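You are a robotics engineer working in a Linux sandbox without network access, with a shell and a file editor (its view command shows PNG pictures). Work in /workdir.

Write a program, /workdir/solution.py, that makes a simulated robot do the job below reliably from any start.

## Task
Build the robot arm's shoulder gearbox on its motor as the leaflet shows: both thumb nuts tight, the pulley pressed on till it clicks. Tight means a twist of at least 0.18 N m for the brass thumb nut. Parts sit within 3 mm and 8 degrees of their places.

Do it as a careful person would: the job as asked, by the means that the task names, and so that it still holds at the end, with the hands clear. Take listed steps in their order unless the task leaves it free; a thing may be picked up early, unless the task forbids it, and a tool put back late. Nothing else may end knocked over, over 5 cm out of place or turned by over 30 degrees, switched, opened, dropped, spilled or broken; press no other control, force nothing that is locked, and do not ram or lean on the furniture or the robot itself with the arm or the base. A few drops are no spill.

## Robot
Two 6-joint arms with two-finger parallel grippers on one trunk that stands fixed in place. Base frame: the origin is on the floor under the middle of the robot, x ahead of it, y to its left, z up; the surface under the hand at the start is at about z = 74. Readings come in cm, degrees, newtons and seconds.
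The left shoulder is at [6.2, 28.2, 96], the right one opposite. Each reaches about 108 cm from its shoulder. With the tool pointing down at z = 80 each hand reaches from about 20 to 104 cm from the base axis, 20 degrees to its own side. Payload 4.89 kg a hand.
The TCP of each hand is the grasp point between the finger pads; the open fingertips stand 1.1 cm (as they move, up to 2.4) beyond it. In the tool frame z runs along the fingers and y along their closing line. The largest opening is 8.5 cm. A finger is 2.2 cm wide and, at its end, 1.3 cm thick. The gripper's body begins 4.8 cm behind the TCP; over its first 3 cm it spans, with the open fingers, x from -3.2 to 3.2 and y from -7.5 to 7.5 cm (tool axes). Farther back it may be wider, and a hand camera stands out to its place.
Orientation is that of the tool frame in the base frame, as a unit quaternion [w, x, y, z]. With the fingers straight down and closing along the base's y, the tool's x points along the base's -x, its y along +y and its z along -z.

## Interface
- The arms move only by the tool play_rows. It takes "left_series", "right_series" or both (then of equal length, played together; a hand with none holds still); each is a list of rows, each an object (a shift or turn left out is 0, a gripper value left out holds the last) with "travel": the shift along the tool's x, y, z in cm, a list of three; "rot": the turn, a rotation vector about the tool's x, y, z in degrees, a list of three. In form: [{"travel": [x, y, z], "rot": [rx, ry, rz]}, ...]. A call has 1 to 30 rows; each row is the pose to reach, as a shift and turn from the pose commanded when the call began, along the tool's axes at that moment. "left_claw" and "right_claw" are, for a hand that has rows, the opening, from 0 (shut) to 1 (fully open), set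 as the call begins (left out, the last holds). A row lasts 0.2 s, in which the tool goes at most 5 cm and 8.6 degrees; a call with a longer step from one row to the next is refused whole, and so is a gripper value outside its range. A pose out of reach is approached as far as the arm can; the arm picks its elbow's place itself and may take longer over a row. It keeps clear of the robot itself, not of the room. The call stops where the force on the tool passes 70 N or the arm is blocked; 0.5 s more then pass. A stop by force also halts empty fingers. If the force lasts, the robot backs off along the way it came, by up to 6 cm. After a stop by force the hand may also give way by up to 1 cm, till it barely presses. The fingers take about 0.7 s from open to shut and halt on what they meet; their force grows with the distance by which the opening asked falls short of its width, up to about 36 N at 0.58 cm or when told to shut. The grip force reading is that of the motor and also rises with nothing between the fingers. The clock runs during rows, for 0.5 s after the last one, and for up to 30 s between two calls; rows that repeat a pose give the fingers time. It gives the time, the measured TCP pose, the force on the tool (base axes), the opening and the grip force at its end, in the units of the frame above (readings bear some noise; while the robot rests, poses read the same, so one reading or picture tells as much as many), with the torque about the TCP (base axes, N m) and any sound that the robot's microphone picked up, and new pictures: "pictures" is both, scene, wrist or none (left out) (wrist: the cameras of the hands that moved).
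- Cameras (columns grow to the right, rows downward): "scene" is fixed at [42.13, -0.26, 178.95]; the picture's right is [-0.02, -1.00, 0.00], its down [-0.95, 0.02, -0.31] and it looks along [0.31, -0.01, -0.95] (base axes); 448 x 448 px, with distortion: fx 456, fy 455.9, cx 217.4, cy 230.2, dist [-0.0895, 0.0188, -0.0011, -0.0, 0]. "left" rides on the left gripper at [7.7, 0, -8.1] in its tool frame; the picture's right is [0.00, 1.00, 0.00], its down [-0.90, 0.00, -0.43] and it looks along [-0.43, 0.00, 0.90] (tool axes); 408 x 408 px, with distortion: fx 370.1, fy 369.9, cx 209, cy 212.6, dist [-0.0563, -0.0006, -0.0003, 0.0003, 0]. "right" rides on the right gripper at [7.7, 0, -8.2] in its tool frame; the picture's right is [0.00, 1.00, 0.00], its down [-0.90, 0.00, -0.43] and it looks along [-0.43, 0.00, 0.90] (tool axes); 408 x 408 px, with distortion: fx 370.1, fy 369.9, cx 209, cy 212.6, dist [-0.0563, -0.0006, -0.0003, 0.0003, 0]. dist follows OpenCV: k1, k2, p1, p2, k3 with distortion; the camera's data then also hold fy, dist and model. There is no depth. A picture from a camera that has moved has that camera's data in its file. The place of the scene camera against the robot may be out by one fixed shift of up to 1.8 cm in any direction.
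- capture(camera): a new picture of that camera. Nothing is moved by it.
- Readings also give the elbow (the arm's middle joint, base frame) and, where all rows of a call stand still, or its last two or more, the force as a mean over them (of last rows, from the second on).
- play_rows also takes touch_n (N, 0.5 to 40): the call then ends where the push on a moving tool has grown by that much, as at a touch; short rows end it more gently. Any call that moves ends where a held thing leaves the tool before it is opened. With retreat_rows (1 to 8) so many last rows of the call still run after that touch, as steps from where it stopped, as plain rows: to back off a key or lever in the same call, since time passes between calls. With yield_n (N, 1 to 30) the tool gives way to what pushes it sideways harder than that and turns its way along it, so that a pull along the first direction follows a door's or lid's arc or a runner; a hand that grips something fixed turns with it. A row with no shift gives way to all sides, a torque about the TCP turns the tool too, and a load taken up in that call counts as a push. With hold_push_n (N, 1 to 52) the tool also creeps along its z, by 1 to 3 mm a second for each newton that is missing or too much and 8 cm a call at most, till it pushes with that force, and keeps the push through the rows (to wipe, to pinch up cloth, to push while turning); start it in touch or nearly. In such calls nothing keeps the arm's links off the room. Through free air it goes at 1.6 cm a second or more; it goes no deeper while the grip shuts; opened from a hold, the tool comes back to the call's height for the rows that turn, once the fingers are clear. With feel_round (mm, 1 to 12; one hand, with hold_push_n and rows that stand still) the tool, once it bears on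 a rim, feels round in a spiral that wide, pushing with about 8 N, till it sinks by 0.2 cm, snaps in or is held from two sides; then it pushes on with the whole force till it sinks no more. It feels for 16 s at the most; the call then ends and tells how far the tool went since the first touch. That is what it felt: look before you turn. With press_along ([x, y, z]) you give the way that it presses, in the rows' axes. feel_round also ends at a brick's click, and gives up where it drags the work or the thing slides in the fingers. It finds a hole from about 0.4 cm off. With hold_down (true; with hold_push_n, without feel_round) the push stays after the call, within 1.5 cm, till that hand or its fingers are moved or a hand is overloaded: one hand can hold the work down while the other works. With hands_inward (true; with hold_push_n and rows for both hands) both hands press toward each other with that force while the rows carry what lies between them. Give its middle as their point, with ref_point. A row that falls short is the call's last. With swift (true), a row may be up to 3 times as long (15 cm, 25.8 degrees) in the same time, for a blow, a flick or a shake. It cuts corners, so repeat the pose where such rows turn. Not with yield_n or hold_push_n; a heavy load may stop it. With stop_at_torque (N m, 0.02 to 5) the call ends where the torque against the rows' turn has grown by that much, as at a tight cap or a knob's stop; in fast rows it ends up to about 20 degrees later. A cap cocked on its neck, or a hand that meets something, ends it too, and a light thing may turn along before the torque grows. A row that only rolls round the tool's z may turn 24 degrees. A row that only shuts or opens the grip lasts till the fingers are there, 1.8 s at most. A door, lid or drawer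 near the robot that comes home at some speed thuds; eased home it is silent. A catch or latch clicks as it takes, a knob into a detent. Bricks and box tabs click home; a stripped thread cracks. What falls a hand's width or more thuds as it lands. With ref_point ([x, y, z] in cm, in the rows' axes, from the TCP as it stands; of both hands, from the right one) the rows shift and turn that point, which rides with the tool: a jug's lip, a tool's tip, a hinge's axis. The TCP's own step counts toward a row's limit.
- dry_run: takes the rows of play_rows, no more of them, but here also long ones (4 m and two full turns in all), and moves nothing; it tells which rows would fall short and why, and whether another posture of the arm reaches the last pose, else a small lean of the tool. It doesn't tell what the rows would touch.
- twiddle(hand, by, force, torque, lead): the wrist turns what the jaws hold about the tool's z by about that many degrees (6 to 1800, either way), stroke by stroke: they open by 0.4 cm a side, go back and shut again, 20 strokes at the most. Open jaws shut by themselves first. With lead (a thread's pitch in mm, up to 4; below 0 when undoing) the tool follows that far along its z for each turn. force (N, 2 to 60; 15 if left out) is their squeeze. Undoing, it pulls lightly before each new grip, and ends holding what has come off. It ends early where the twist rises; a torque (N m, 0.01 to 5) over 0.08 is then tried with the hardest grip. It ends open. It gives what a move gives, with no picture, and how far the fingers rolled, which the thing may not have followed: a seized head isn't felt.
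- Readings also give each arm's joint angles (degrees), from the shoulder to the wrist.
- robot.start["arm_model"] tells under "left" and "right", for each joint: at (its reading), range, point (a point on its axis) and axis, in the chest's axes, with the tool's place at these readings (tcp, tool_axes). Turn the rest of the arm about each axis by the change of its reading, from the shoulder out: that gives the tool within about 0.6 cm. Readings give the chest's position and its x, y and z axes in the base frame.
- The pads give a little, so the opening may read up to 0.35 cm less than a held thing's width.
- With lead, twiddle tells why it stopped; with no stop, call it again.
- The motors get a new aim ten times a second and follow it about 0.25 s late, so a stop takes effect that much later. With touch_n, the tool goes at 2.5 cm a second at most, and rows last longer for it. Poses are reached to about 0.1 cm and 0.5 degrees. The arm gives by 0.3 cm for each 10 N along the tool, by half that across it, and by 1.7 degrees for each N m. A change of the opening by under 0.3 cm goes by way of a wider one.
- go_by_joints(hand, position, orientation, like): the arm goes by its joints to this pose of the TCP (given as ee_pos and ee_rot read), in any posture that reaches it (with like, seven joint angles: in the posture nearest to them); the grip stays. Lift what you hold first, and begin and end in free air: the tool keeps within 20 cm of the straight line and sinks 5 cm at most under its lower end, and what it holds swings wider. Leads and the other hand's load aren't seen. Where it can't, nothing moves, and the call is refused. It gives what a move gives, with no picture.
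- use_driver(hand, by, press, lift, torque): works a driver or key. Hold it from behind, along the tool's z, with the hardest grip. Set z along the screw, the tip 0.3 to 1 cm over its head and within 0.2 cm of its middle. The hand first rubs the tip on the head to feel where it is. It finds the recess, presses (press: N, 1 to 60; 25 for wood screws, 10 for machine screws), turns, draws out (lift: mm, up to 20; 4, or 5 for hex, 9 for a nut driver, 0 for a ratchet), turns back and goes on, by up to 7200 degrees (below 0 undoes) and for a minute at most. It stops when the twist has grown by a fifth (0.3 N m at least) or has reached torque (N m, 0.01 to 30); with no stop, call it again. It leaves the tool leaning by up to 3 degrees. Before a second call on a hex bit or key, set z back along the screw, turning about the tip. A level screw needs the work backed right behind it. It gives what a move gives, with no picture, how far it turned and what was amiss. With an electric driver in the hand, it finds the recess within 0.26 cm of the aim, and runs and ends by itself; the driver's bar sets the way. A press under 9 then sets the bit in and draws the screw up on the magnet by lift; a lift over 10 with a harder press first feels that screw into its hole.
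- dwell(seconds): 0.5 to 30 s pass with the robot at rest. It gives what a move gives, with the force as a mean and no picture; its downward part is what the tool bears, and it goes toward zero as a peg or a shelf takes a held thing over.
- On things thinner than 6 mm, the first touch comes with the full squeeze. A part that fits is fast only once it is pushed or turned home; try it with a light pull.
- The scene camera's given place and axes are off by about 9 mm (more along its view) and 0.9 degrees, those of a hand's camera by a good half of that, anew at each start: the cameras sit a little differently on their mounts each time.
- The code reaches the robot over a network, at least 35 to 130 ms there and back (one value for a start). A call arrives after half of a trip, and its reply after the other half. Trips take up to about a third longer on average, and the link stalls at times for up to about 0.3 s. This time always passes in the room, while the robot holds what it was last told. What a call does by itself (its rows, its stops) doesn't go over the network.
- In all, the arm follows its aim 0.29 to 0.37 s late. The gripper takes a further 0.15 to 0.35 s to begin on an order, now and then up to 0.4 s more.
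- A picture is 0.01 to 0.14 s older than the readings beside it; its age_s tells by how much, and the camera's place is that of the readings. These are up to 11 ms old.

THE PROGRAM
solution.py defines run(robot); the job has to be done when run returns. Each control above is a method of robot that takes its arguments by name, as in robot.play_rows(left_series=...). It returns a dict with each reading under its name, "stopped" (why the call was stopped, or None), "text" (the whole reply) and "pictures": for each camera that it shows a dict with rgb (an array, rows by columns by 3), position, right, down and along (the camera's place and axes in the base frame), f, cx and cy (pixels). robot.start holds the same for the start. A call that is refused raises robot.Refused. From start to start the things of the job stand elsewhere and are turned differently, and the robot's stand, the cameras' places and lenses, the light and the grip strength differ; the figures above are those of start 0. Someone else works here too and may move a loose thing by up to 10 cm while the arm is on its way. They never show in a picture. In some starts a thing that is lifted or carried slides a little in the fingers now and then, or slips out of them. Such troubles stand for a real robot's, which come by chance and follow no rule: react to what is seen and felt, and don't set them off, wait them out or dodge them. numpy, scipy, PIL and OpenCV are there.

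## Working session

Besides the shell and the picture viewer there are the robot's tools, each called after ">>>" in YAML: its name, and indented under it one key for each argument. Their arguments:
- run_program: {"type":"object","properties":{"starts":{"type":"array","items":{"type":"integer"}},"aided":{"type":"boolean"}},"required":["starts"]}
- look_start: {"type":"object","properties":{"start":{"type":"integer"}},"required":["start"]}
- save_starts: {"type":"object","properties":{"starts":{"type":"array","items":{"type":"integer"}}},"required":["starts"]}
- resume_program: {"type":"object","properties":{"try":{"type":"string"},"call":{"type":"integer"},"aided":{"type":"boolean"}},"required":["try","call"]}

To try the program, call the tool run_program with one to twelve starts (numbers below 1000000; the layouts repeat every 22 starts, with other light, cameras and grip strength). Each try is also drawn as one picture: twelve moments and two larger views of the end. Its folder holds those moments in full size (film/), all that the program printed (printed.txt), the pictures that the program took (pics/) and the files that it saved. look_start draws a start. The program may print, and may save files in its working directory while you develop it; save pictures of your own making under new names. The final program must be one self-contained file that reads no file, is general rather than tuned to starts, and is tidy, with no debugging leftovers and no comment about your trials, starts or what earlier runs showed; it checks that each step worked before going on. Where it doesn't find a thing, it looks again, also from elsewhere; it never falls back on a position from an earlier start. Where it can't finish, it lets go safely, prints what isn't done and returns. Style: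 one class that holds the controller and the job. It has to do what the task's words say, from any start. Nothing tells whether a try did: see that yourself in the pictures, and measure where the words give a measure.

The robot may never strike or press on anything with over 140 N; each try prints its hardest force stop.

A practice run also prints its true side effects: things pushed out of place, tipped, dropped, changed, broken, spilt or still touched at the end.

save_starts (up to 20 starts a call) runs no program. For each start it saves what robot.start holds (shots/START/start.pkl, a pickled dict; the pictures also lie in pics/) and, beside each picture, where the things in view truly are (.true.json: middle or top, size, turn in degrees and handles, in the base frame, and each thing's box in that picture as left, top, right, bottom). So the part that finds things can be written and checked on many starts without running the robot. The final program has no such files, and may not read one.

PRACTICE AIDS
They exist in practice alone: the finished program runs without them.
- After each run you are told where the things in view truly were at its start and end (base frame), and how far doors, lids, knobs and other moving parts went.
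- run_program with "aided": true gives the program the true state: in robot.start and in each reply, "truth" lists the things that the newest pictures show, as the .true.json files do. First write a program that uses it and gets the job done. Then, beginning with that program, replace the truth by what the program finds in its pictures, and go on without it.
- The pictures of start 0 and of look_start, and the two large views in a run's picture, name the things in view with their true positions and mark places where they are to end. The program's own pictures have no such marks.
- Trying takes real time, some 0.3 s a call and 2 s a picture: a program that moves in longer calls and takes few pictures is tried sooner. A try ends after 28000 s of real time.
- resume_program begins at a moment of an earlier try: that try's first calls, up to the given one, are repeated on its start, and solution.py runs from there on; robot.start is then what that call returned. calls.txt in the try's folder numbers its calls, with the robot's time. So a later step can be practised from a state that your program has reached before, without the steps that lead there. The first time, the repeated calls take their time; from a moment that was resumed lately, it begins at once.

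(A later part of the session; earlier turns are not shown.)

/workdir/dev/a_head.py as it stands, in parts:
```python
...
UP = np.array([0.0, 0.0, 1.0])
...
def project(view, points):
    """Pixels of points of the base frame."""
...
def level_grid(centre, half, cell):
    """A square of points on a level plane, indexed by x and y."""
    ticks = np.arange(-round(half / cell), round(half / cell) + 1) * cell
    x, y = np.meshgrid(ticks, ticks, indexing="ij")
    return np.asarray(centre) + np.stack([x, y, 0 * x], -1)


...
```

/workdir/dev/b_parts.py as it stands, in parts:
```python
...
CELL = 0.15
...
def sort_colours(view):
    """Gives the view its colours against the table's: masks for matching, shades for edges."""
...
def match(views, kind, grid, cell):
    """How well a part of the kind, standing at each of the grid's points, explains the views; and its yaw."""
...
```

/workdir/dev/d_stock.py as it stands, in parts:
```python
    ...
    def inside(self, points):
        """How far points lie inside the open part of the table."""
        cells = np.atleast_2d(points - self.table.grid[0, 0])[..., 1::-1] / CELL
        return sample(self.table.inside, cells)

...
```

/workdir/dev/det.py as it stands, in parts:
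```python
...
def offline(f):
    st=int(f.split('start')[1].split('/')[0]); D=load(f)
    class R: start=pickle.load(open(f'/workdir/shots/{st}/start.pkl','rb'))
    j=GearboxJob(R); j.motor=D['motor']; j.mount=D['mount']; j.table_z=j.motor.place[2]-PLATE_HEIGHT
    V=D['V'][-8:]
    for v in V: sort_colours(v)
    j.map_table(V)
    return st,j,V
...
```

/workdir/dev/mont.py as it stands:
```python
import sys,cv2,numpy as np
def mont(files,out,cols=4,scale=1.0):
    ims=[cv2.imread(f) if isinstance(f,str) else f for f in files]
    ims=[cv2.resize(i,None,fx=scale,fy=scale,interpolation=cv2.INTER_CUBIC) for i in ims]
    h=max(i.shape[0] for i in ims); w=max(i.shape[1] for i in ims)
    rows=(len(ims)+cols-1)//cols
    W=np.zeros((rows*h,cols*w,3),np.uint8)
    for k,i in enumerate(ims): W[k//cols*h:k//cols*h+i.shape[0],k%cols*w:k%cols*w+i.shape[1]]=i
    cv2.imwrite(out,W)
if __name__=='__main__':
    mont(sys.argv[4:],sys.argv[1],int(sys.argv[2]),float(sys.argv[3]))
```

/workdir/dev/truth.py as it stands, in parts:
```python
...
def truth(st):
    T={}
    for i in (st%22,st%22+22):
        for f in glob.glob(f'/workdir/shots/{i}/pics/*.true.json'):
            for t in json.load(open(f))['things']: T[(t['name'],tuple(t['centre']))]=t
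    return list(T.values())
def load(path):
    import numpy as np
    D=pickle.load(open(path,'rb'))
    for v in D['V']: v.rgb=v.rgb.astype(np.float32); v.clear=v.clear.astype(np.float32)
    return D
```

```bash
cd /workdir/dev && cat d_stock.py e_job.py harness.py x7.py det.py
```

```text
    # ----------------------------------------------------------- loose parts

    def survey(self, shift=0.0):
        """Looks over the whole table and lists the loose parts and whatever else stands on it."""
        views = []
        for hand in sorted(HANDS, key=lambda h: h != self.working):
            self.use(hand)
            side = 1.0 if hand == "left" else -1.0
            for ahead, aside in ((-8.0, 11.0), (-8.0, 35.0), (13.0, 35.0), (13.0, 11.0)):
                target = np.r_[self.motor.place[:2] * [1.0, 0.6] + [ahead + shift, side * aside + shift], self.table_z]
                self.travel(hand, *self.facing(hand, target, 36.0, 4.0 * shift, 8.0), self.cruise, opening=FULL_OPENING)
                views.append(self.look(hand))
        self.map_table(views)

    def map_table(self, views):
        """Finds the table's extent, the fixed things on it, and the loose parts."""
        grid = level_grid(np.r_[self.motor.place[:2] * [1.0, 0.6], self.table_z], 60.0, CELL)[220:-160]
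        layers = [overlay([view], grid, ["table"]) for view in views]
        seen = np.max([weight for _, weight in layers], 0) > 0.1
        bare = np.max([masks[0] * (weight > 0.1) for masks, weight in layers], 0) > 0.5
        top = convex(largest(ndimage.binary_opening(bare, iterations=2)))
        self.table = Record(grid=grid, inside=CELL * ndimage.distance_transform_edt(top))

        wood = overlay(views, grid + BLOCK_HEIGHT * UP, ["wood"])[0][0] > 0.5
        wood = largest(ndimage.binary_opening(wood & (self.table.inside > 3.0), iterations=3))
        self.block = Record(place=self.motor.place, yaw=0.0, body=[])
        if wood.sum() * CELL ** 2 > 30.0:
            centre, size, yaw = cv2.minAreaRect(grid[wood][:, :2].astype(np.float32))
            tabs = [slab(2.2, 2.3, 0.0, 0.55) + [end * (max(size) / 2 + 1.1), 0.0, 0.0] for end in (1, -1)]
            self.block = Record(place=np.r_[centre, self.table_z], yaw=yaw + 90.0 * (size[0] < size[1]),
                                body=tabs + [slab(max(size), min(size), 0.0, BLOCK_HEIGHT)])
        self.parts = self.find_parts(views, grid)

        # Whatever else hides much of the table may be tall: the taller, the farther in from its rim.
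        known = np.zeros(bare.shape, np.uint8)
        for thing, body in self.things():
            for piece in body:
                cells = (placed(piece, thing) - grid[0, 0])[:, 1::-1] / CELL
                cv2.fillConvexPoly(known, cv2.convexHull(cells.round().astype(np.int32)), 1)
        taken = top & ~bare
        height = np.minimum(1.5 + 2.2 * CELL * ndimage.distance_transform_edt(taken | ~top), 30.0)
        labels, count = ndimage.label(ndimage.binary_opening(taken & ~ndimage.binary_dilation(known, iterations=8), iterations=3))
        tall = np.isin(labels, np.flatnonzero(ndimage.sum(seen, labels, np.arange(1, count + 1)) * CELL ** 2 > 12.0) + 1)
        marks = tall & ~ndimage.binary_erosion(tall)
        marks[::5, ::5] = tall[::5, ::5]
        self.fixtures = np.concatenate([grid[marks] + share * height[marks, None] * UP for share in (0.3, 0.65, 1.0)])
        self.table.inside = CELL * ndimage.distance_transform_edt(top & ~tall)
        self.parts = [part for part in self.parts if PARTS[part.kind].colour != "steel" or self.inside(part.place) > 2.0]

    def inside(self, points):
        """How far points lie inside the open part of the table."""
        cells = np.atleast_2d(points - self.table.grid[0, 0])[..., 1::-1] / CELL
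        return sample(self.table.inside, cells)

    def things(self):
        """All known things, with their bodies."""
        return [(self.motor, MOTOR_BODY), (self.block, self.block.body)] + [
            (part, PARTS[part.kind].body) for part in self.parts + self.fitted]

    def find_parts(self, views, grid):
        """The loose parts that the views show on the grid, the larger kinds first."""
        table = overlay(views, grid, ["table"])[0][0]
        claim(views, self.motor, MOTOR_BODY)
        claim(views, self.block, self.block.body[:2])
        for part in self.fitted:
            claim(views, part, PARTS[part.kind].body)
        found = []
        for kind, spec in PARTS.items():
            score, yaw = match(views, kind, grid, CELL)
            size = 2 * int((spec.radius + 1.5) / CELL) + 1
            score *= ramp(cv2.blur(table, (size, size)), 0.1, 0.3) * (self.inside(grid) > 0.0)
            while score.max() > spec.sure:
                cell = np.unravel_index(score.argmax(), score.shape)
                found.append(Record(kind=kind, place=grid[cell].copy(), yaw=yaw[cell], score=score[cell]))
                claim(views, found[-1], spec.body)
                score[np.linalg.norm(grid - grid[cell], axis=2) < 1.8 * spec.radius] = 0.0
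        return found

    def locate(self, part, grip):
        """Looks at a part from close by. Tells whether it is there, and corrects its place."""
        hand, spec = grip.hand, PARTS[part.kind]
        heading = self.bearing_of(hand, part.place)
        for back in np.arange(0.0, 20.0):
            position = np.r_[part.place[:2], self.table_z + 15.0] - polar(back, heading)
            axes = attitude(heading if back or grip.lean else grip.yaw, -back)
            if self.reaches(hand, position, axes):
                break
        self.travel(hand, position, axes, self.cruise, opening=FULL_OPENING)
        view = self.look(hand)
        grid = level_grid(part.place, spec.radius + 3.0, 0.1)
        claim([view], self.block, self.block.body[:2])
        score, yaws = match([view], part.kind, grid, 0.1)
        score[np.linalg.norm(grid - part.place, axis=2) > 1.2] = 0.0
        cell = np.unravel_index(score.argmax(), score.shape)
        place, yaw, share = measure(view, part.kind, grid[cell], yaws[cell])
        print("locate", part.kind, part.place, score[cell], grid[cell], place, yaw, share)
        there = score[cell] > 0.5
        if there:
            part.place, part.yaw = place, yaw
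        else:
            self.forget(part)
        for other in self.find_parts([view], level_grid(part.place, 13.0, CELL)):
            new = all(np.linalg.norm(other.place - known.place) > PARTS[known.kind].radius + 0.4 for known in self.parts)
            if new and other.kind != "lying pin" and self.inside(other.place) > 2.0:
                print("new", other)
                self.parts.append(other)
        return there

    def forget(self, part):
        self.parts = [other for other in self.parts if other is not part]

    def locate(self, part, grip):
        """Looks at a part from over its grip. Tells whether it is there, and corrects its place."""
        spec = PARTS[part.kind]
        position, axes = grip_pose(part.kind, part.place, grip.yaw, grip.lean)
        position = position - axes[:, 2] * (self.cruise - 4.0 - position[2])
        self.travel(grip.hand, position, axes, self.cruise, opening=FULL_OPENING)
        view = self.look(grip.hand)
        grid = level_grid(part.place, spec.radius + 3.0, 0.1)
        score, yaws = match([view], part.kind, grid, 0.1)
        score[np.linalg.norm(grid - part.place, axis=2) > 1.2] = 0.0
        cell = np.unravel_index(score.argmax(), score.shape)
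        place, yaw, share = measure(view, part.kind, grid[cell], yaws[cell])
        print("locate", part.kind, part.place, score[cell], grid[cell], place, yaw, share)
        if score[cell] < 0.45:
            return False
        part.place, part.yaw = place, yaw
        return True

    # -------------------------------------------------------------- handling

    def obstacles(self, near, but=None, reach=35.0):
        things = [(self.motor, MOTOR_BODY)] + [(p, PARTS[p.kind].body) for p in self.parts + self.fitted if p is not but]
        points = np.concatenate([self.fixtures] + [placed(piece, thing) for thing, body in things for piece in body])
        return points[np.linalg.norm((points - near)[:, :2], axis=1) < reach]

    def best_grip(self, hand, kind, place, yaws, leans=(0.0,), but=None, gap=1.0):
        """The way to hold a part at this place that leaves the hand the most room, or None."""
        points, width = self.obstacles(place, but), PARTS[kind].width
        boxes, heading = hand_boxes(width + gap, width), self.bearing_of(hand, place)
        grips = []
        for lean in leans:
            for yaw in yaws:
                position, axes = grip_pose(kind, place, yaw, lean)
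                if self.reaches(hand, position, axes) and self.reaches(hand, position + 3.0 * UP, axes):
                    room = clearance(points, position, axes, boxes)
                    cost = abs(wrap(yaw - heading)) / 600 + abs(lean) / 60 - min(room, 1.0)
                    grips.append(Record(hand=hand, yaw=yaw, lean=lean, room=room, cost=cost, opening=width + gap))
        return min((grip for grip in grips if grip.room > 0.1), key=lambda grip: grip.cost, default=None)

    def grip_for(self, hand, part, leans=(0.0,)):
        spec = PARTS[part.kind]
        yaws = np.arange(0.0, 360.0, 10.0)
        if spec.across is not None:
            yaws = part.yaw + spec.across - 90.0 + np.arange(0.0, 360.0, spec.period)
        return self.best_grip(hand, part.kind, part.place, yaws, leans, part)

    def set_opening(self, hand, opening):
        self.play(hand, [self.aim[hand]], opening=opening)

    def pick(self, part, grip):
        """Takes a located part. Tells whether the fingers closed on it."""
        hand, spec = grip.hand, PARTS[part.kind]
        position, axes = grip_pose(part.kind, part.place, grip.yaw, grip.lean)
        top = np.concatenate(spec.body)[:, 2].max()
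        above = position + (top - spec.grip + 0.8) * UP
        self.move(hand, np.r_[above[:2], self.aim[hand][0][2]], axes, opening=grip.opening)
        self.move(hand, above, axes, step=2.5)
        if not (self.move(hand, position + 0.4 * UP, axes, step=0.5, touch_n=4.0) and self.creep(hand, position, axes)):
            print("touched", self.now["stopped"], self.pose(hand)[0] - position)
            self.move(hand, above + 4.0 * UP)
            return False
        self.set_opening(hand, 0.0)
        tcp, axes = self.pose(hand)
        offset = axes.T @ (part.place - tcp)
        print("gripped", part.kind, self.opening(hand), self.now[hand + "_grasp_force"], offset, self.now[hand + "_force"])
        self.held = Record(kind=part.kind, hand=hand, lean=grip.lean, width=self.opening(hand),
                           offset=offset * [1.0, 0.0, 1.0], frame=axes.T @ turn("z", part.yaw))
        self.parts = [other for other in self.parts if other is not part]
        self.move(hand, position + 2.0 * UP, step=1.0)
        return True

    def holding(self, place, yaw):
        """The tool's pose in which the held part stands upright at the place, turned by the yaw."""
        axes = turn("z", yaw) @ self.held.frame.T
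        return place - axes @ self.held.offset, axes

    def foot(self):
        """Where the held part's foot is."""
        position, axes = self.pose(self.held.hand)
        return position + axes @ self.held.offset

    def best_turn(self, place, yaws):
        """Of these turns of the held part at the place, the one that leaves the hand the most room, or None."""
        held = self.held
        relative = self.angles(held.hand, *self.holding(place, 0.0))[0]
        grip = self.best_grip(held.hand, held.kind, place, yaws + relative, (held.lean,), gap=0.6)
        print("seat grip", grip)
        return grip and grip.yaw - relative

    def carry(self, place, yaw, above, period=10.0):
        """Brings the held part over its seat. Gives the turn that it then has."""
        yaw = self.best_turn(place, yaw + np.arange(0.0, 360.0, period))
        self.travel(self.held.hand, *self.holding(place + (above + 0.5) * UP, yaw), self.cruise)
        self.creep(self.held.hand, *self.holding(place + above * UP, yaw))
        return yaw

    def feel(self, force, width):
        """Lets the tool feel for a hole in a spiral, and push home."""
        hand = self.held.hand
        self.call(self.robot.play_rows, hand, **{hand + "_series": [{}] * 3}, hold_push_n=force, feel_round=width)

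    def lower(self, place, yaw, force=12.0):
        """Lowers the held part into its seat. Tells whether it got to the bottom."""
        hand = self.held.hand
        for width in (2.0, 3.0, 4.0):
            self.creep(hand, *self.holding(place - 0.3 * UP, yaw))
            print("lowered", self.foot() - place, self.force(hand))
            if self.foot()[2] - place[2] < 0.15:
                return True
            self.feel(force, width)
            print("felt", self.foot() - place)
            if self.foot()[2] - place[2] < 0.15:
                return True
            self.move(hand, *self.holding(np.r_[place[:2], self.foot()[2] + 0.4], yaw), step=0.3)
        return False

    def release(self, rise=2.0):
        hand = self.held.hand
        self.set_opening(hand, PARTS[self.held.kind].width + 0.6)
        self.held = None
        self.move(hand, self.aim[hand][0] + rise * UP, step=0.8)

    def put_aside(self, hands):
        """Sets the held part down on a free spot from which one of the hands can take it upright."""
        held, spec = self.held, PARTS[self.held.kind]
        start = self.foot()
        spots = self.table.grid[::10, ::10][self.table.inside[::10, ::10] > spec.radius + 2.0]
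        room = cKDTree(self.obstacles(self.motor.place, reach=99.0)[:, :2]).query(spots[:, :2])[0] - spec.radius
        cost = 0.05 * np.linalg.norm(spots - start, axis=1) - np.minimum(room, 5.0)
        for spot in spots[np.argsort(cost)][np.sort(cost) < 9.0]:
            if not any(self.reaches(h, spot + [2.0, 0.0, 8.0], attitude(self.bearing_of(h, spot))) for h in hands):
                continue
            yaw = self.best_turn(spot, np.arange(0.0, 360.0, 10.0))
            if yaw is not None:
                break
        self.travel(held.hand, *self.holding(spot + 1.0 * UP, yaw), self.cruise)
        self.creep(held.hand, *self.holding(spot - 0.5 * UP, yaw), touch=3.0)
        print("set down", spot, self.foot() - spot)
        self.parts.append(Record(kind=held.kind, place=np.r_[self.foot()[:2], self.table_z], yaw=yaw, score=1.0))
        self.release(4.0)

    def fetch(self, kind, seat):
        """Takes a part of the kind with a hand that reaches the seat upright."""
        hands = [h for h in HANDS if self.reaches(h, grip_pose(kind, seat, 0.0)[0] + 3.0 * UP, attitude(self.bearing_of(h, seat)))]
        for attempt in range(8):
            parts = [part for part in self.parts if part.kind == kind]
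            for able, leans in ((hands, (0.0,)), (HANDS, (0.0,)), (HANDS, LEANS)):
                choices = [(part, self.grip_for(hand, part, leans)) for part in parts for hand in able]
                choices = [(part, grip) for part, grip in choices if grip]
                if choices:
                    break
            part, grip = min(choices, key=lambda choice: choice[1].cost + 0.1 * (choice[1].hand != self.working))
            print("fetch", kind, hands, part.place, grip)
            self.use(grip.hand)
            if not self.locate(part, grip):
                continue
            grip = self.grip_for(grip.hand, part, (grip.lean,))
            if not self.pick(part, grip):
                continue
            if grip.hand in hands and grip.lean == 0.0:
                return
            self.put_aside(hands)
        raise Unfinished(f"no {kind} could be taken")

    def show_rotor(self):
        """Holds the rotor up to the other hand's camera, to learn how its drive pins are turned."""
        hand = self.held.hand
        other, side = ("right", 1.0) if hand == "left" else ("left", -1.0)
        place = np.array([self.shoulder[hand][0] + 64.0, 10.0 * side, self.table_z + 23.0])
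        relative = self.angles(hand, *self.holding(place, 0.0))[0]
        self.travel(hand, *self.holding(place, -relative), self.cruise)
        position, axes = self.facing(other, place + 0.5 * UP, 19.0, 55.0 * side, -85.0)
        self.move(other, position - 8.0 * axes[:, 2] + 3.0 * UP, axes, opening=FULL_OPENING)
        self.move(other, position, axes)
        yaw, margin = find_drive_pins(self.look(other), self.foot())
        print("drive pins", yaw, margin)
        self.held.frame = self.pose(hand)[1].T @ turn("z", yaw)
        self.move(other, position - 8.0 * axes[:, 2] + 3.0 * UP, axes)
        self.park(other)


import pickle, time, builtins, traceback, os
class Spy:
    def __init__(s, robot, n=0):
        s.r=robot; s.start=robot.start; s.n=n; s.Refused=robot.Refused; s.verbose=False
    def __getattr__(s, name):
        f=getattr(s.r,name)
        def call(**k):
            r=f(**k); s.n+=1
            odd={a:b for a,b in k.items() if not a.endswith('_series') and a!='pictures'}
            h='left' if 'left_series' in k or k.get('hand')=='left' else 'right'
            if s.verbose or r.get('stopped') or name!='play_rows' or 'hold_push_n' in k or 'click' in r.get('text','') or 'thud' in r.get('text',''):
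                t=r.get('text','')
                extra=[l for l in t.split('\n') if not l.split(':')[0].strip().startswith(('time','left_','right_','chest','left joints','right joints'))]
                print('   #%d t=%.1f %s %s %s pos=%s F=%s T=%s w=%s |'%(s.n,r.get('time',0),name,h[0],odd,r.get(h+'_ee_pos'),r.get(h+'_force'),r.get(h+'_ft_torque'),r.get(h+'_grip_width')),' '.join(extra).replace('the force on the tool changed by as much as was asked; the commanded pose now lies on the row\'s line, as far along as the tool got','TOUCH')[:400])
            return r
        return call
def setup(robot, state=None):
    out=open('out.txt','w')
    def pr(*a): builtins.print(*[round(float(x),3) if isinstance(x,(float,np.floating)) else x for x in a],file=out,flush=True)
    globals()['print']=pr
    np.set_printoptions(precision=3,suppress=True,linewidth=200)
    if state is None:
        j=GearboxJob(Spy(robot))
    else:
        S=pickle.load(open(state,'rb')); j=GearboxJob.__new__(GearboxJob); j.__dict__.update(S['d']); j.robot=Spy(robot,S['n']); j.now=robot.start; j.aim={h:j.pose(h) for h in HANDS}; j.doubt={h:1.0 for h in HANDS}
    j.V=[]
    if not hasattr(j,'doubt'): j.doubt={h:1.0 for h in HANDS}
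    look=j.look
    def look2(h):
        v=look(h); v.n=j.robot.n; j.V.append(v); return v
    j.look=look2
    return j
def save(j,name):
    print('== saved',name,'at call',j.robot.n,'t',j.now['time'])
    pickle.dump(dict(n=j.robot.n,d={k:v for k,v in j.__dict__.items() if k not in ('robot','now','V') and not callable(v)}),open(name+'.pkl','wb'))
def finish(j):
    V=[]
    for v in j.V:
        j.place_camera(v,j.mount[v.hand]); j.mask_fingers(v)
        V.append(Record(**{k:x for k,x in v.__dict__.items() if k not in ('masks','shades','unclaimed')})); V[-1].rgb=v.rgb.astype(np.uint8); V[-1].clear=v.clear.astype(np.uint8)
    pickle.dump(dict(V=V,motor=j.motor,mount=j.mount),open('log.pkl','wb'))
def run(robot):
    j=setup(robot,STATE)
    try: experiment(j)
    except Exception: print(traceback.format_exc())
    finally: finish(j)
STATE='/workdir/runs/010_start0/s0.pkl'
def experiment(j):
    j.cruise=93.0
    def hl(): return j.look(j.held.hand if j.held else j.working)
    def done(kind,seat,yaw): j.release(4); j.fitted.append(Record(kind=kind,place=seat,yaw=yaw)); hl()
    seat=j.on_motor(CAM_OFFSET); j.fetch('bearing',seat)
    yaw=j.carry(j.on_motor(0.15),0,2.2); hl(); j.creep(j.held.hand,*j.holding(j.on_motor(0.15,0,1.5),yaw)); print(j.lower(seat,yaw)); done('bearing',seat,yaw)
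    j.fetch('disc',seat); yaw=j.carry(seat,j.motor.yaw+30,2.2,60); hl(); print(j.lower(seat,yaw)); done('disc',seat,yaw)
    for k in (0,3,4):
        seat=j.on_motor(RING_RADIUS,k*360/7,-1.0); j.fetch('pin',seat); yaw=j.carry(seat,0,2.5); hl(); print(j.lower(seat,yaw)); done('pin',seat,yaw)
    dy=measure(j.V[-1],'disc',j.on_motor(CAM_OFFSET),j.motor.yaw+30); print('disc',dy)
    seat=j.on_motor(0,0,0.45); j.fetch('rotor',seat); j.show_rotor(); yaw=j.carry(seat,dy[1],2.3,60); hl(); print(j.lower(seat,yaw)); done('rotor',seat,yaw)
    j.cruise=94.0
    seat=j.on_motor(0,0,2.4); j.fetch('cover',seat); yaw=j.carry(seat,j.motor.yaw,4.0,180); hl(); print(j.lower(seat,yaw)); done('cover',seat,yaw)
    save(j,'s7')
    for a,lead in ((180,1.25),(0,2.0)):
        seat=j.on_motor(STUD_RADIUS,a,3.0); j.fetch('nut',seat); yaw=j.carry(seat,0,1.7); hl(); h=j.held.hand
        j.creep(h,*j.holding(seat,yaw)); print('nut at',j.foot()-seat); hl()
        j.feel(6,2); print('nut at',j.foot()-seat); hl()
        for k in range(4):
            j.call(j.robot.twiddle,h,hand=h,by=720 if k==0 else 1440,lead=lead,torque=0.25); print('nut at',j.foot()-seat,j.angles(h,*j.pose(h))); hl()
            if j.now['stopped']: break
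        done('nut',seat,yaw)
    save(j,'s8')
    seat=j.on_motor(0,0,3.0); j.fetch('bearing',seat); yaw=j.carry(seat+0.6*UP,0,2.8); hl(); h=j.held.hand
    print(j.lower(seat+0.5*UP,yaw)); done('bearing',seat,yaw)
    save(j,'s9')
    seat=j.on_motor(0,0,4.35); j.fetch('pulley',seat); yaw=j.carry(seat,0,2.0); hl(); h=j.held.hand
    j.robot.verbose=True
    j.creep(h,*j.holding(seat,yaw)); print('pulley at',j.foot()-seat); hl()
    j.feel(10,2); print('pulley at',j.foot()-seat); hl()
    for f in (15,25,35,45):
        j.call(j.robot.play_rows,h,**{h+'_series':[{}]*8},hold_push_n=f); print('pulley at',j.foot()-seat); hl()
        if 'click' in j.now['text']: break
    done('pulley',seat,yaw)
exec(''.join(open(f).read() for f in ('a_head.py','b_parts.py','c_class.py','d_stock.py')))
from truth import *; import glob,time,sys
np.set_printoptions(precision=2,suppress=True,linewidth=200)
def offline(f):
    st=int(f.split('start')[1].split('/')[0]); D=load(f)
    class R: start=pickle.load(open(f'/workdir/shots/{st}/start.pkl','rb'))
    j=GearboxJob(R); j.motor=D['motor']; j.mount=D['mount']; j.table_z=j.motor.place[2]-PLATE_HEIGHT
    V=D['V'][-8:]
    for v in V: sort_colours(v)
    j.map_table(V)
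    return st,j,V
if __name__=='__main__':
  ims=[]
  for f in sorted(glob.glob(sys.argv[1])):
    t0=time.time(); st,j,V=offline(f); T=truth(st)
    print('start',st,time.time()-t0,len(j.fixtures),j.block.place-j.motor.place,j.block.yaw,np.ptp(j.block.body[2],axis=0))
    for k in PARTS:
        out=[]
        for p in j.parts:
            if p.kind!=k: continue
            d=min([np.linalg.norm(np.array(t['centre'][:2])-p.place[:2]) for t in T if t['name'].split()[-1]==k.split()[-1] and (t['tilt']>0)==(k=='lying pin')]+[99])
            out.append('%.2f/%.2f'%(p.score,d) if d<1 else '%.2f X(%.0f,%.0f)'%(p.score,*p.place[:2]))
        print('  ',k,*out)
    im=np.dstack([(j.table.inside>0)*160]*3).astype(np.uint8)
    for p in j.fixtures:
        c=((p-j.table.grid[0,0])/CELL).round().astype(int); cv2.circle(im,(int(c[1]),int(c[0])),1,(0,int(min(255,(p[2]-74)*20)),255),-1)
    for p,b in j.things():
        for q in placed(np.concatenate(b),p):
            c=((q-j.table.grid[0,0])/CELL).round().astype(int); cv2.circle(im,(int(c[1]),int(c[0])),0,(255,0,0),-1)
    ims.append(im[::-1,::-1])
  from mont import mont; mont(ims,'/tmp/m.png',2,1.0)
```

View /workdir/start0/pics/000_scene.png

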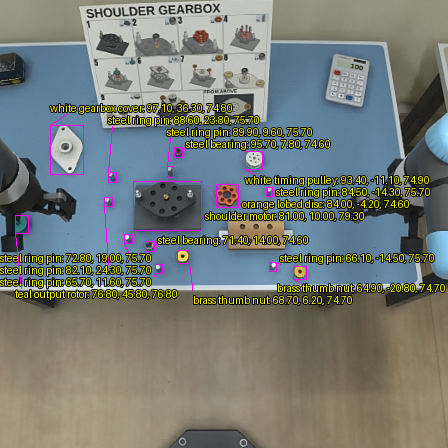

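```bash
cd /workdir/dev && cat truth.py && ls ../runs && python det.py '../runs/00[89]*/log.pkl'; python - <<'E'
from truth import *
for s in (7,15,9):
    print(s)
    for t in truth(s): print('  ',t['name'],t.get('centre'),t.get('size'),t.get('tilt'),t.get('turn'))
E
```

```text
import json,glob,pickle
def truth(st):
    T={}
    for i in (st%22,st%22+22):
        for f in glob.glob(f'/workdir/shots/{i}/pics/*.true.json'):
            for t in json.load(open(f))['things']: T[(t['name'],tuple(t['centre']))]=t
    return list(T.values())
def load(path):
    import numpy as np
    D=pickle.load(open(path,'rb'))
    for v in D['V']: v.rgb=v.rgb.astype(np.float32); v.clear=v.clear.astype(np.float32)
    return D
003_start0
004_start0
005_start0
005_start6
006_start0
007_start0
008_start9
009_start1
009_start15
009_start6
009_start7
010_start0
011_start0
012_start0
013_start0
014_start0
015_start0
016_start0
017_start0
018_start0
019_start0
start 9 12.471583127975464 5811 [ -7.27 -21.08  -6.4 ] 90.0 [12.75  7.35  2.1 ]
   cover 0.95/0.12
   pulley 0.87/0.08
   disc 0.61/0.08
   rotor 0.99/0.06
   nut 0.87/0.26 0.82/0.22
   bearing 0.88/0.05 0.83/0.15
   pin 0.99/0.10 0.99/0.10 0.99/0.11 0.99/0.09 0.96/0.01
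   lying pin 0.67/0.66 0.51 X(116,-30) 0.50 X(117,-35)
start 1 12.971617221832275 4710 [ -7.13 -21.    -6.4 ] 90.0 [13.5   7.35  2.1 ]
   cover 0.93/0.07
   pulley 0.75/0.11
   disc 0.59/0.20
   rotor 0.96/0.11
   nut 0.87/0.11 0.86/0.15
   bearing 0.92/0.05 0.88/0.05
   pin 0.99/0.07 0.98/0.05 0.98/0.11 0.98/0.11 0.98/0.07 0.96/0.07
   lying pin 0.97/0.21 0.45 X(110,-45) 0.45 X(117,48)
start 15 13.654205799102783 5799 [ -7.35 -21.12  -6.4 ] 90.0 [13.35  7.5   2.1 ]
   cover 0.88/0.07
   pulley 0.89/0.10
   disc 0.63/0.05
   rotor 0.86/0.10
   nut 0.89/0.11 0.88/0.07
   bearing 0.90/0.11 0.86/0.05
   pin 0.99/0.07 0.99/0.05 0.99/0.07 0.99/0.11 0.98/0.11 0.98/0.14
   lying pin 0.47 X(81,-9)
start 6 13.490362644195557 6288 [ -7.12 -21.    -6.4 ] 90.0 [13.5   7.35  2.1 ]
   cover 0.96/0.06
   pulley 0.92/0.12
   disc 0.74/0.15
   rotor 0.83/0.11
   nut 0.91/0.22 0.90/0.15
   bearing 0.89/0.06 0.86/0.08
   pin 0.99/0.04 0.99/0.01 0.99/0.05 0.98/0.17 0.98/0.04 0.98/0.11 0.97/0.11
   lying pin 0.50 X(117,48)
start 7 12.943687677383423 4599 [ -7.27 -21.03  -6.4 ] 90.0 [12.75  7.35  2.1 ]
   cover 0.98/0.18
   pulley 0.73/0.05
   disc 0.74/0.01
   rotor 0.90/0.10
   nut 0.81/0.15 0.79/0.20
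   bearing 0.89/0.08 0.86/0.12
   pin 0.98/0.06 0.98/0.05 0.98/0.01 0.98/0.08 0.98/0.17 0.95/0.16
   lying pin 0.47 X(81,-4)
7
   steel bearing [72.4, 19.6, 74.6] [2.0, 2.0, 1.3] 0 None
   steel bearing [74.2, 29.6, 74.6] [2.0, 2.0, 1.3] 0 None
   orange lobed disc [81.5, 39.0, 74.6] [5.1, 5.6, 1.2] 0 None
   steel ring pin [86.5, -10.8, 75.7] [1.2, 1.2, 3.4] 0 None
   steel ring pin [72.3, -17.3, 75.7] [1.2, 1.2, 3.4] 0 None
   steel ring pin [78.5, 22.2, 75.7] [1.2, 1.2, 3.4] 0 None
   steel ring pin [68.9, -10.3, 75.7] [1.2, 1.2, 3.4] 0 None
   steel ring pin [85.4, -3.9, 75.7] [1.2, 1.2, 3.4] 0 None
   steel ring pin [86.6, 25.0, 75.7] [1.2, 1.2, 3.4] 0 None
   steel ring pin [82.2, 25.8, 75.7] [1.2, 1.2, 3.4] 0 None
   teal output rotor [70.9, 9.3, 76.8] [4.4, 4.4, 5.5] 0 None
   white gearbox cover [106.7, 37.1, 74.8] [14.0, 8.2, 1.6] 0 None
   brass thumb nut [72.6, 2.0, 74.7] [2.8, 2.8, 1.4] 0 None
   brass thumb nut [99.7, 5.4, 74.7] [2.8, 2.8, 1.4] 0 None
   white timing pulley [100.2, -7.8, 74.9] [4.2, 4.2, 1.8] 0 None
15
   steel bearing [72.5, -11.2, 74.6] [2.0, 2.0, 1.3] 0 None
   steel bearing [75.0, 8.2, 74.6] [2.0, 2.0, 1.3] 0 None
   orange lobed disc [79.0, 32.7, 74.6] [5.1, 5.6, 1.2] 0 None
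   steel ring pin [71.8, -2.5, 75.7] [1.2, 1.2, 3.4] 0 None
   steel ring pin [70.6, -6.4, 75.7] [1.2, 1.2, 3.4] 0 None
   steel ring pin [89.5, -10.6, 75.7] [1.2, 1.2, 3.4] 0 None
   steel ring pin [68.8, -12.2, 75.7] [1.2, 1.2, 3.4] 0 None
   steel ring pin [99.1, 10.7, 75.7] [1.2, 1.2, 3.4] 0 None
   steel ring pin [95.0, -16.7, 75.7] [1.2, 1.2, 3.4] 0 None
   steel ring pin [83.2, -29.0, 75.7] [1.2, 1.2, 3.4] 0 None
   teal output rotor [74.6, 14.5, 76.8] [4.4, 4.4, 5.5] 0 None
   white gearbox cover [94.6, 23.3, 74.8] [14.0, 8.2, 1.6] 0 None
   brass thumb nut [91.8, -26.3, 74.7] [2.8, 2.8, 1.4] 0 None
   brass thumb nut [89.1, -16.0, 74.7] [2.8, 2.8, 1.4] 0 None
   white timing pulley [109.3, -16.8, 74.9] [4.2, 4.2, 1.8] 0 None
   shoulder motor [86.0, 5.0, 79.3] [16.0, 11.2, 10.7] 0 None
9
   steel bearing [73.8, 34.3, 74.6] [2.0, 2.0, 1.3] 0 None
   steel bearing [69.2, 26.3, 74.6] [2.0, 2.0, 1.3] 0 None
   orange lobed disc [91.6, 29.2, 74.6] [5.1, 5.6, 1.2] 0 None
   steel ring pin [67.0, -1.5, 75.7] [1.2, 1.2, 3.4] 0 None
   steel ring pin [81.5, -16.9, 75.7] [1.2, 1.2, 3.4] 0 None
   steel ring pin [87.1, -1.7, 75.7] [1.2, 1.2, 3.4] 0 None
   steel ring pin [76.6, 2.1, 74.8] [1.2, 1.2, 3.4] 99 None
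   steel ring pin [76.7, 11.9, 75.7] [1.2, 1.2, 3.4] 0 None
   steel ring pin [73.4, 2.1, 75.7] [1.2, 1.2, 3.4] 0 None
   steel ring pin [87.4, -11.1, 75.7] [1.2, 1.2, 3.4] 0 None
   teal output rotor [71.2, 16.5, 76.8] [4.4, 4.4, 5.5] 0 None
   white gearbox cover [86.7, 44.2, 74.8] [14.0, 8.2, 1.6] 0 None
   brass thumb nut [98.4, 20.7, 74.7] [2.8, 2.8, 1.4] 0 None
   brass thumb nut [98.5, 9.4, 74.7] [2.8, 2.8, 1.4] 0 None
   white timing pulley [72.1, -7.1, 74.9] [4.2, 4.2, 1.8] 0 None
   shoulder motor [86.0, 15.0, 79.3] [16.0, 11.2, 10.7] 0 None
```

```bash
cd /workdir/dev && cat > t2.py <<'E'
import sys; sys.argv=['x']
from det import *
from mont import mont
ims=[]
for f in ('../runs/009_start7/log.pkl','../runs/009_start15/log.pkl','../runs/008_start9/log.pkl'):
    st,j,V=offline(f); T=truth(st)
    for t in T:
        if 'pin' in t['name'] and min(np.linalg.norm(p.place[:2]-t['centre'][:2]) for p in j.parts if 'pin' in p.kind)>0.5:
            c=np.r_[t['centre'][:2],74.0]
            print(st,t['centre'],j.inside(c))
            for v in V: sort_colours(v)
            g=level_grid(c,3,CELL)
            s,_=match(V,'pin',g,CELL); print('  raw',s.max(),g[np.unravel_index(s.argmax(),s.shape)])
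            for v in V:
                px=project(v,c+2*UP)
                if (px>20).all() and (px<388).all():
                    s,_=match([v],'pin',g,CELL); print('   view',s[14:27,14:27].max())
                    x,y=px.astype(int); im=np.pad(v.rgb.astype(np.uint8),((50,50),(50,50),(0,0)))[y:y+100,x:x+100]; ims.append(im)
mont(ims,'/tmp/m.png',5,2.5)
E
python t2.py
```

```text
7 [68.9, -10.3, 75.7] [1.8]
  raw 0.9967297 [ 68.9 -10.3  74. ]
   view 0.9967297
15 [68.8, -12.2, 75.7] [1.7]
  raw 0.9907726 [ 68.8 -12.2  74. ]
   view 0.9907726
9 [67.0, -1.5, 75.7] [0.]
  raw 0.5754418 [64.3 -4.2 74. ]
   view 0.59401536
9 [76.6, 2.1, 74.8] [9.51]
  raw 0.5234172 [73.6  2.1 74. ]
   view 0.57026154
   view 0.55783135
```

```bash
cd /workdir/dev && cat > t3.py <<'E'
import sys; sys.argv=['x']
from det import *
from mont import mont
D=load('../runs/008_start9/log.pkl'); V=D['V'][-8:]
mont([v.rgb.astype(np.uint8) for v in V],'/tmp/m.png',4,1.0)
for v in V: print(v.position, v.axes[:,2], v.axes[:,1])
import glob,json
xs=[]
for s in range(22):
    T=truth(s); m=[t for t in T if 'motor' in t['name']]
    c=np.array([t['centre'] for t in T]); print(s,m[0]['centre'] if m else None,len(T),c.min(0)[:2],c.max(0)[:2])
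E
python t3.py
```

```text
[ 63.18  -8.06 108.34] [ 0.3   0.01 -0.95] [ 0.96 -0.    0.3 ]
[ 63.01 -31.73 108.11] [ 0.3   0.01 -0.96] [ 0.96 -0.    0.3 ]
[ 82.78 -31.93 107.63] [ 0.34  0.   -0.94] [ 0.94 -0.    0.34]
[ 79.47  -9.32 106.41] [ 0.43  0.04 -0.9 ] [ 0.9  -0.01  0.43]
[ 63.45  37.87 108.49] [ 0.31  0.01 -0.95] [ 0.95 -0.01  0.31]
[ 63.35  15.42 108.23] [ 0.31  0.01 -0.95] [ 0.95 -0.01  0.31]
[ 80.85  15.4  106.98] [ 0.41 -0.01 -0.91] [0.91 0.   0.41]
[ 82.55  37.81 108.22] [ 0.35  0.01 -0.94] [ 0.94 -0.01  0.35]
0 [81.0, 10.0, 79.3] 16 [ 64.9 -20.8] [97.1 45.8]
1 [81.0, 0.0, 79.3] 16 [ 64.4 -34.3] [98.1 35.8]
2 [86.0, 15.0, 79.3] 16 [ 69.2 -15.2] [99.7 40.1]
3 [81.0, 10.0, 79.3] 16 [ 62.  -21.3] [91.5 32.4]
4 [81.0, -5.0, 79.3] 16 [ 64.8 -38.3] [92.8 27. ]
5 [81.0, 0.0, 79.3] 16 [ 61.8 -33.2] [95.5 31. ]
6 [81.0, 0.0, 79.3] 16 [ 65.5 -37.5] [92.2 27.9]
7 None 15 [ 68.9 -17.3] [106.7  39. ]
8 [81.0, -5.0, 79.3] 16 [ 63.9 -42.4] [90.6 28.7]
9 [86.0, 15.0, 79.3] 16 [ 67.  -16.9] [98.5 44.2]
10 [86.0, 5.0, 79.3] 16 [ 69.6 -29.7] [99.7 38.5]
11 [81.0, 10.0, 79.3] 16 [ 65.2 -14.1] [99.6 38.2]
12 [81.0, 15.0, 79.3] 16 [ 65.3 -17.5] [97.4 47.8]
13 [81.0, 0.0, 79.3] 16 [ 63.7 -33.4] [93.7 24.6]
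14 None 15 [ 71.2 -38.3] [101.9  27.9]
15 [86.0, 5.0, 79.3] 16 [ 68.8 -29. ] [109.3  32.7]
16 [86.0, 5.0, 79.3] 16 [ 70.6 -31.3] [98.5 35.7]
17 [81.0, 10.0, 79.3] 16 [ 66.2 -26.4] [96.2 47. ]
18 [81.0, 0.0, 79.3] 16 [ 64.  -25.1] [95.1 29.5]
19 [86.0, 10.0, 79.3] 16 [ 71.6 -18.3] [101.   43.8]
20 [86.0, 10.0, 79.3] 16 [ 70.  -25.1] [96.8 44.8]
21 [81.0, -5.0, 79.3] 14 [ 66.8 -37.2] [96.5 29.3]
```

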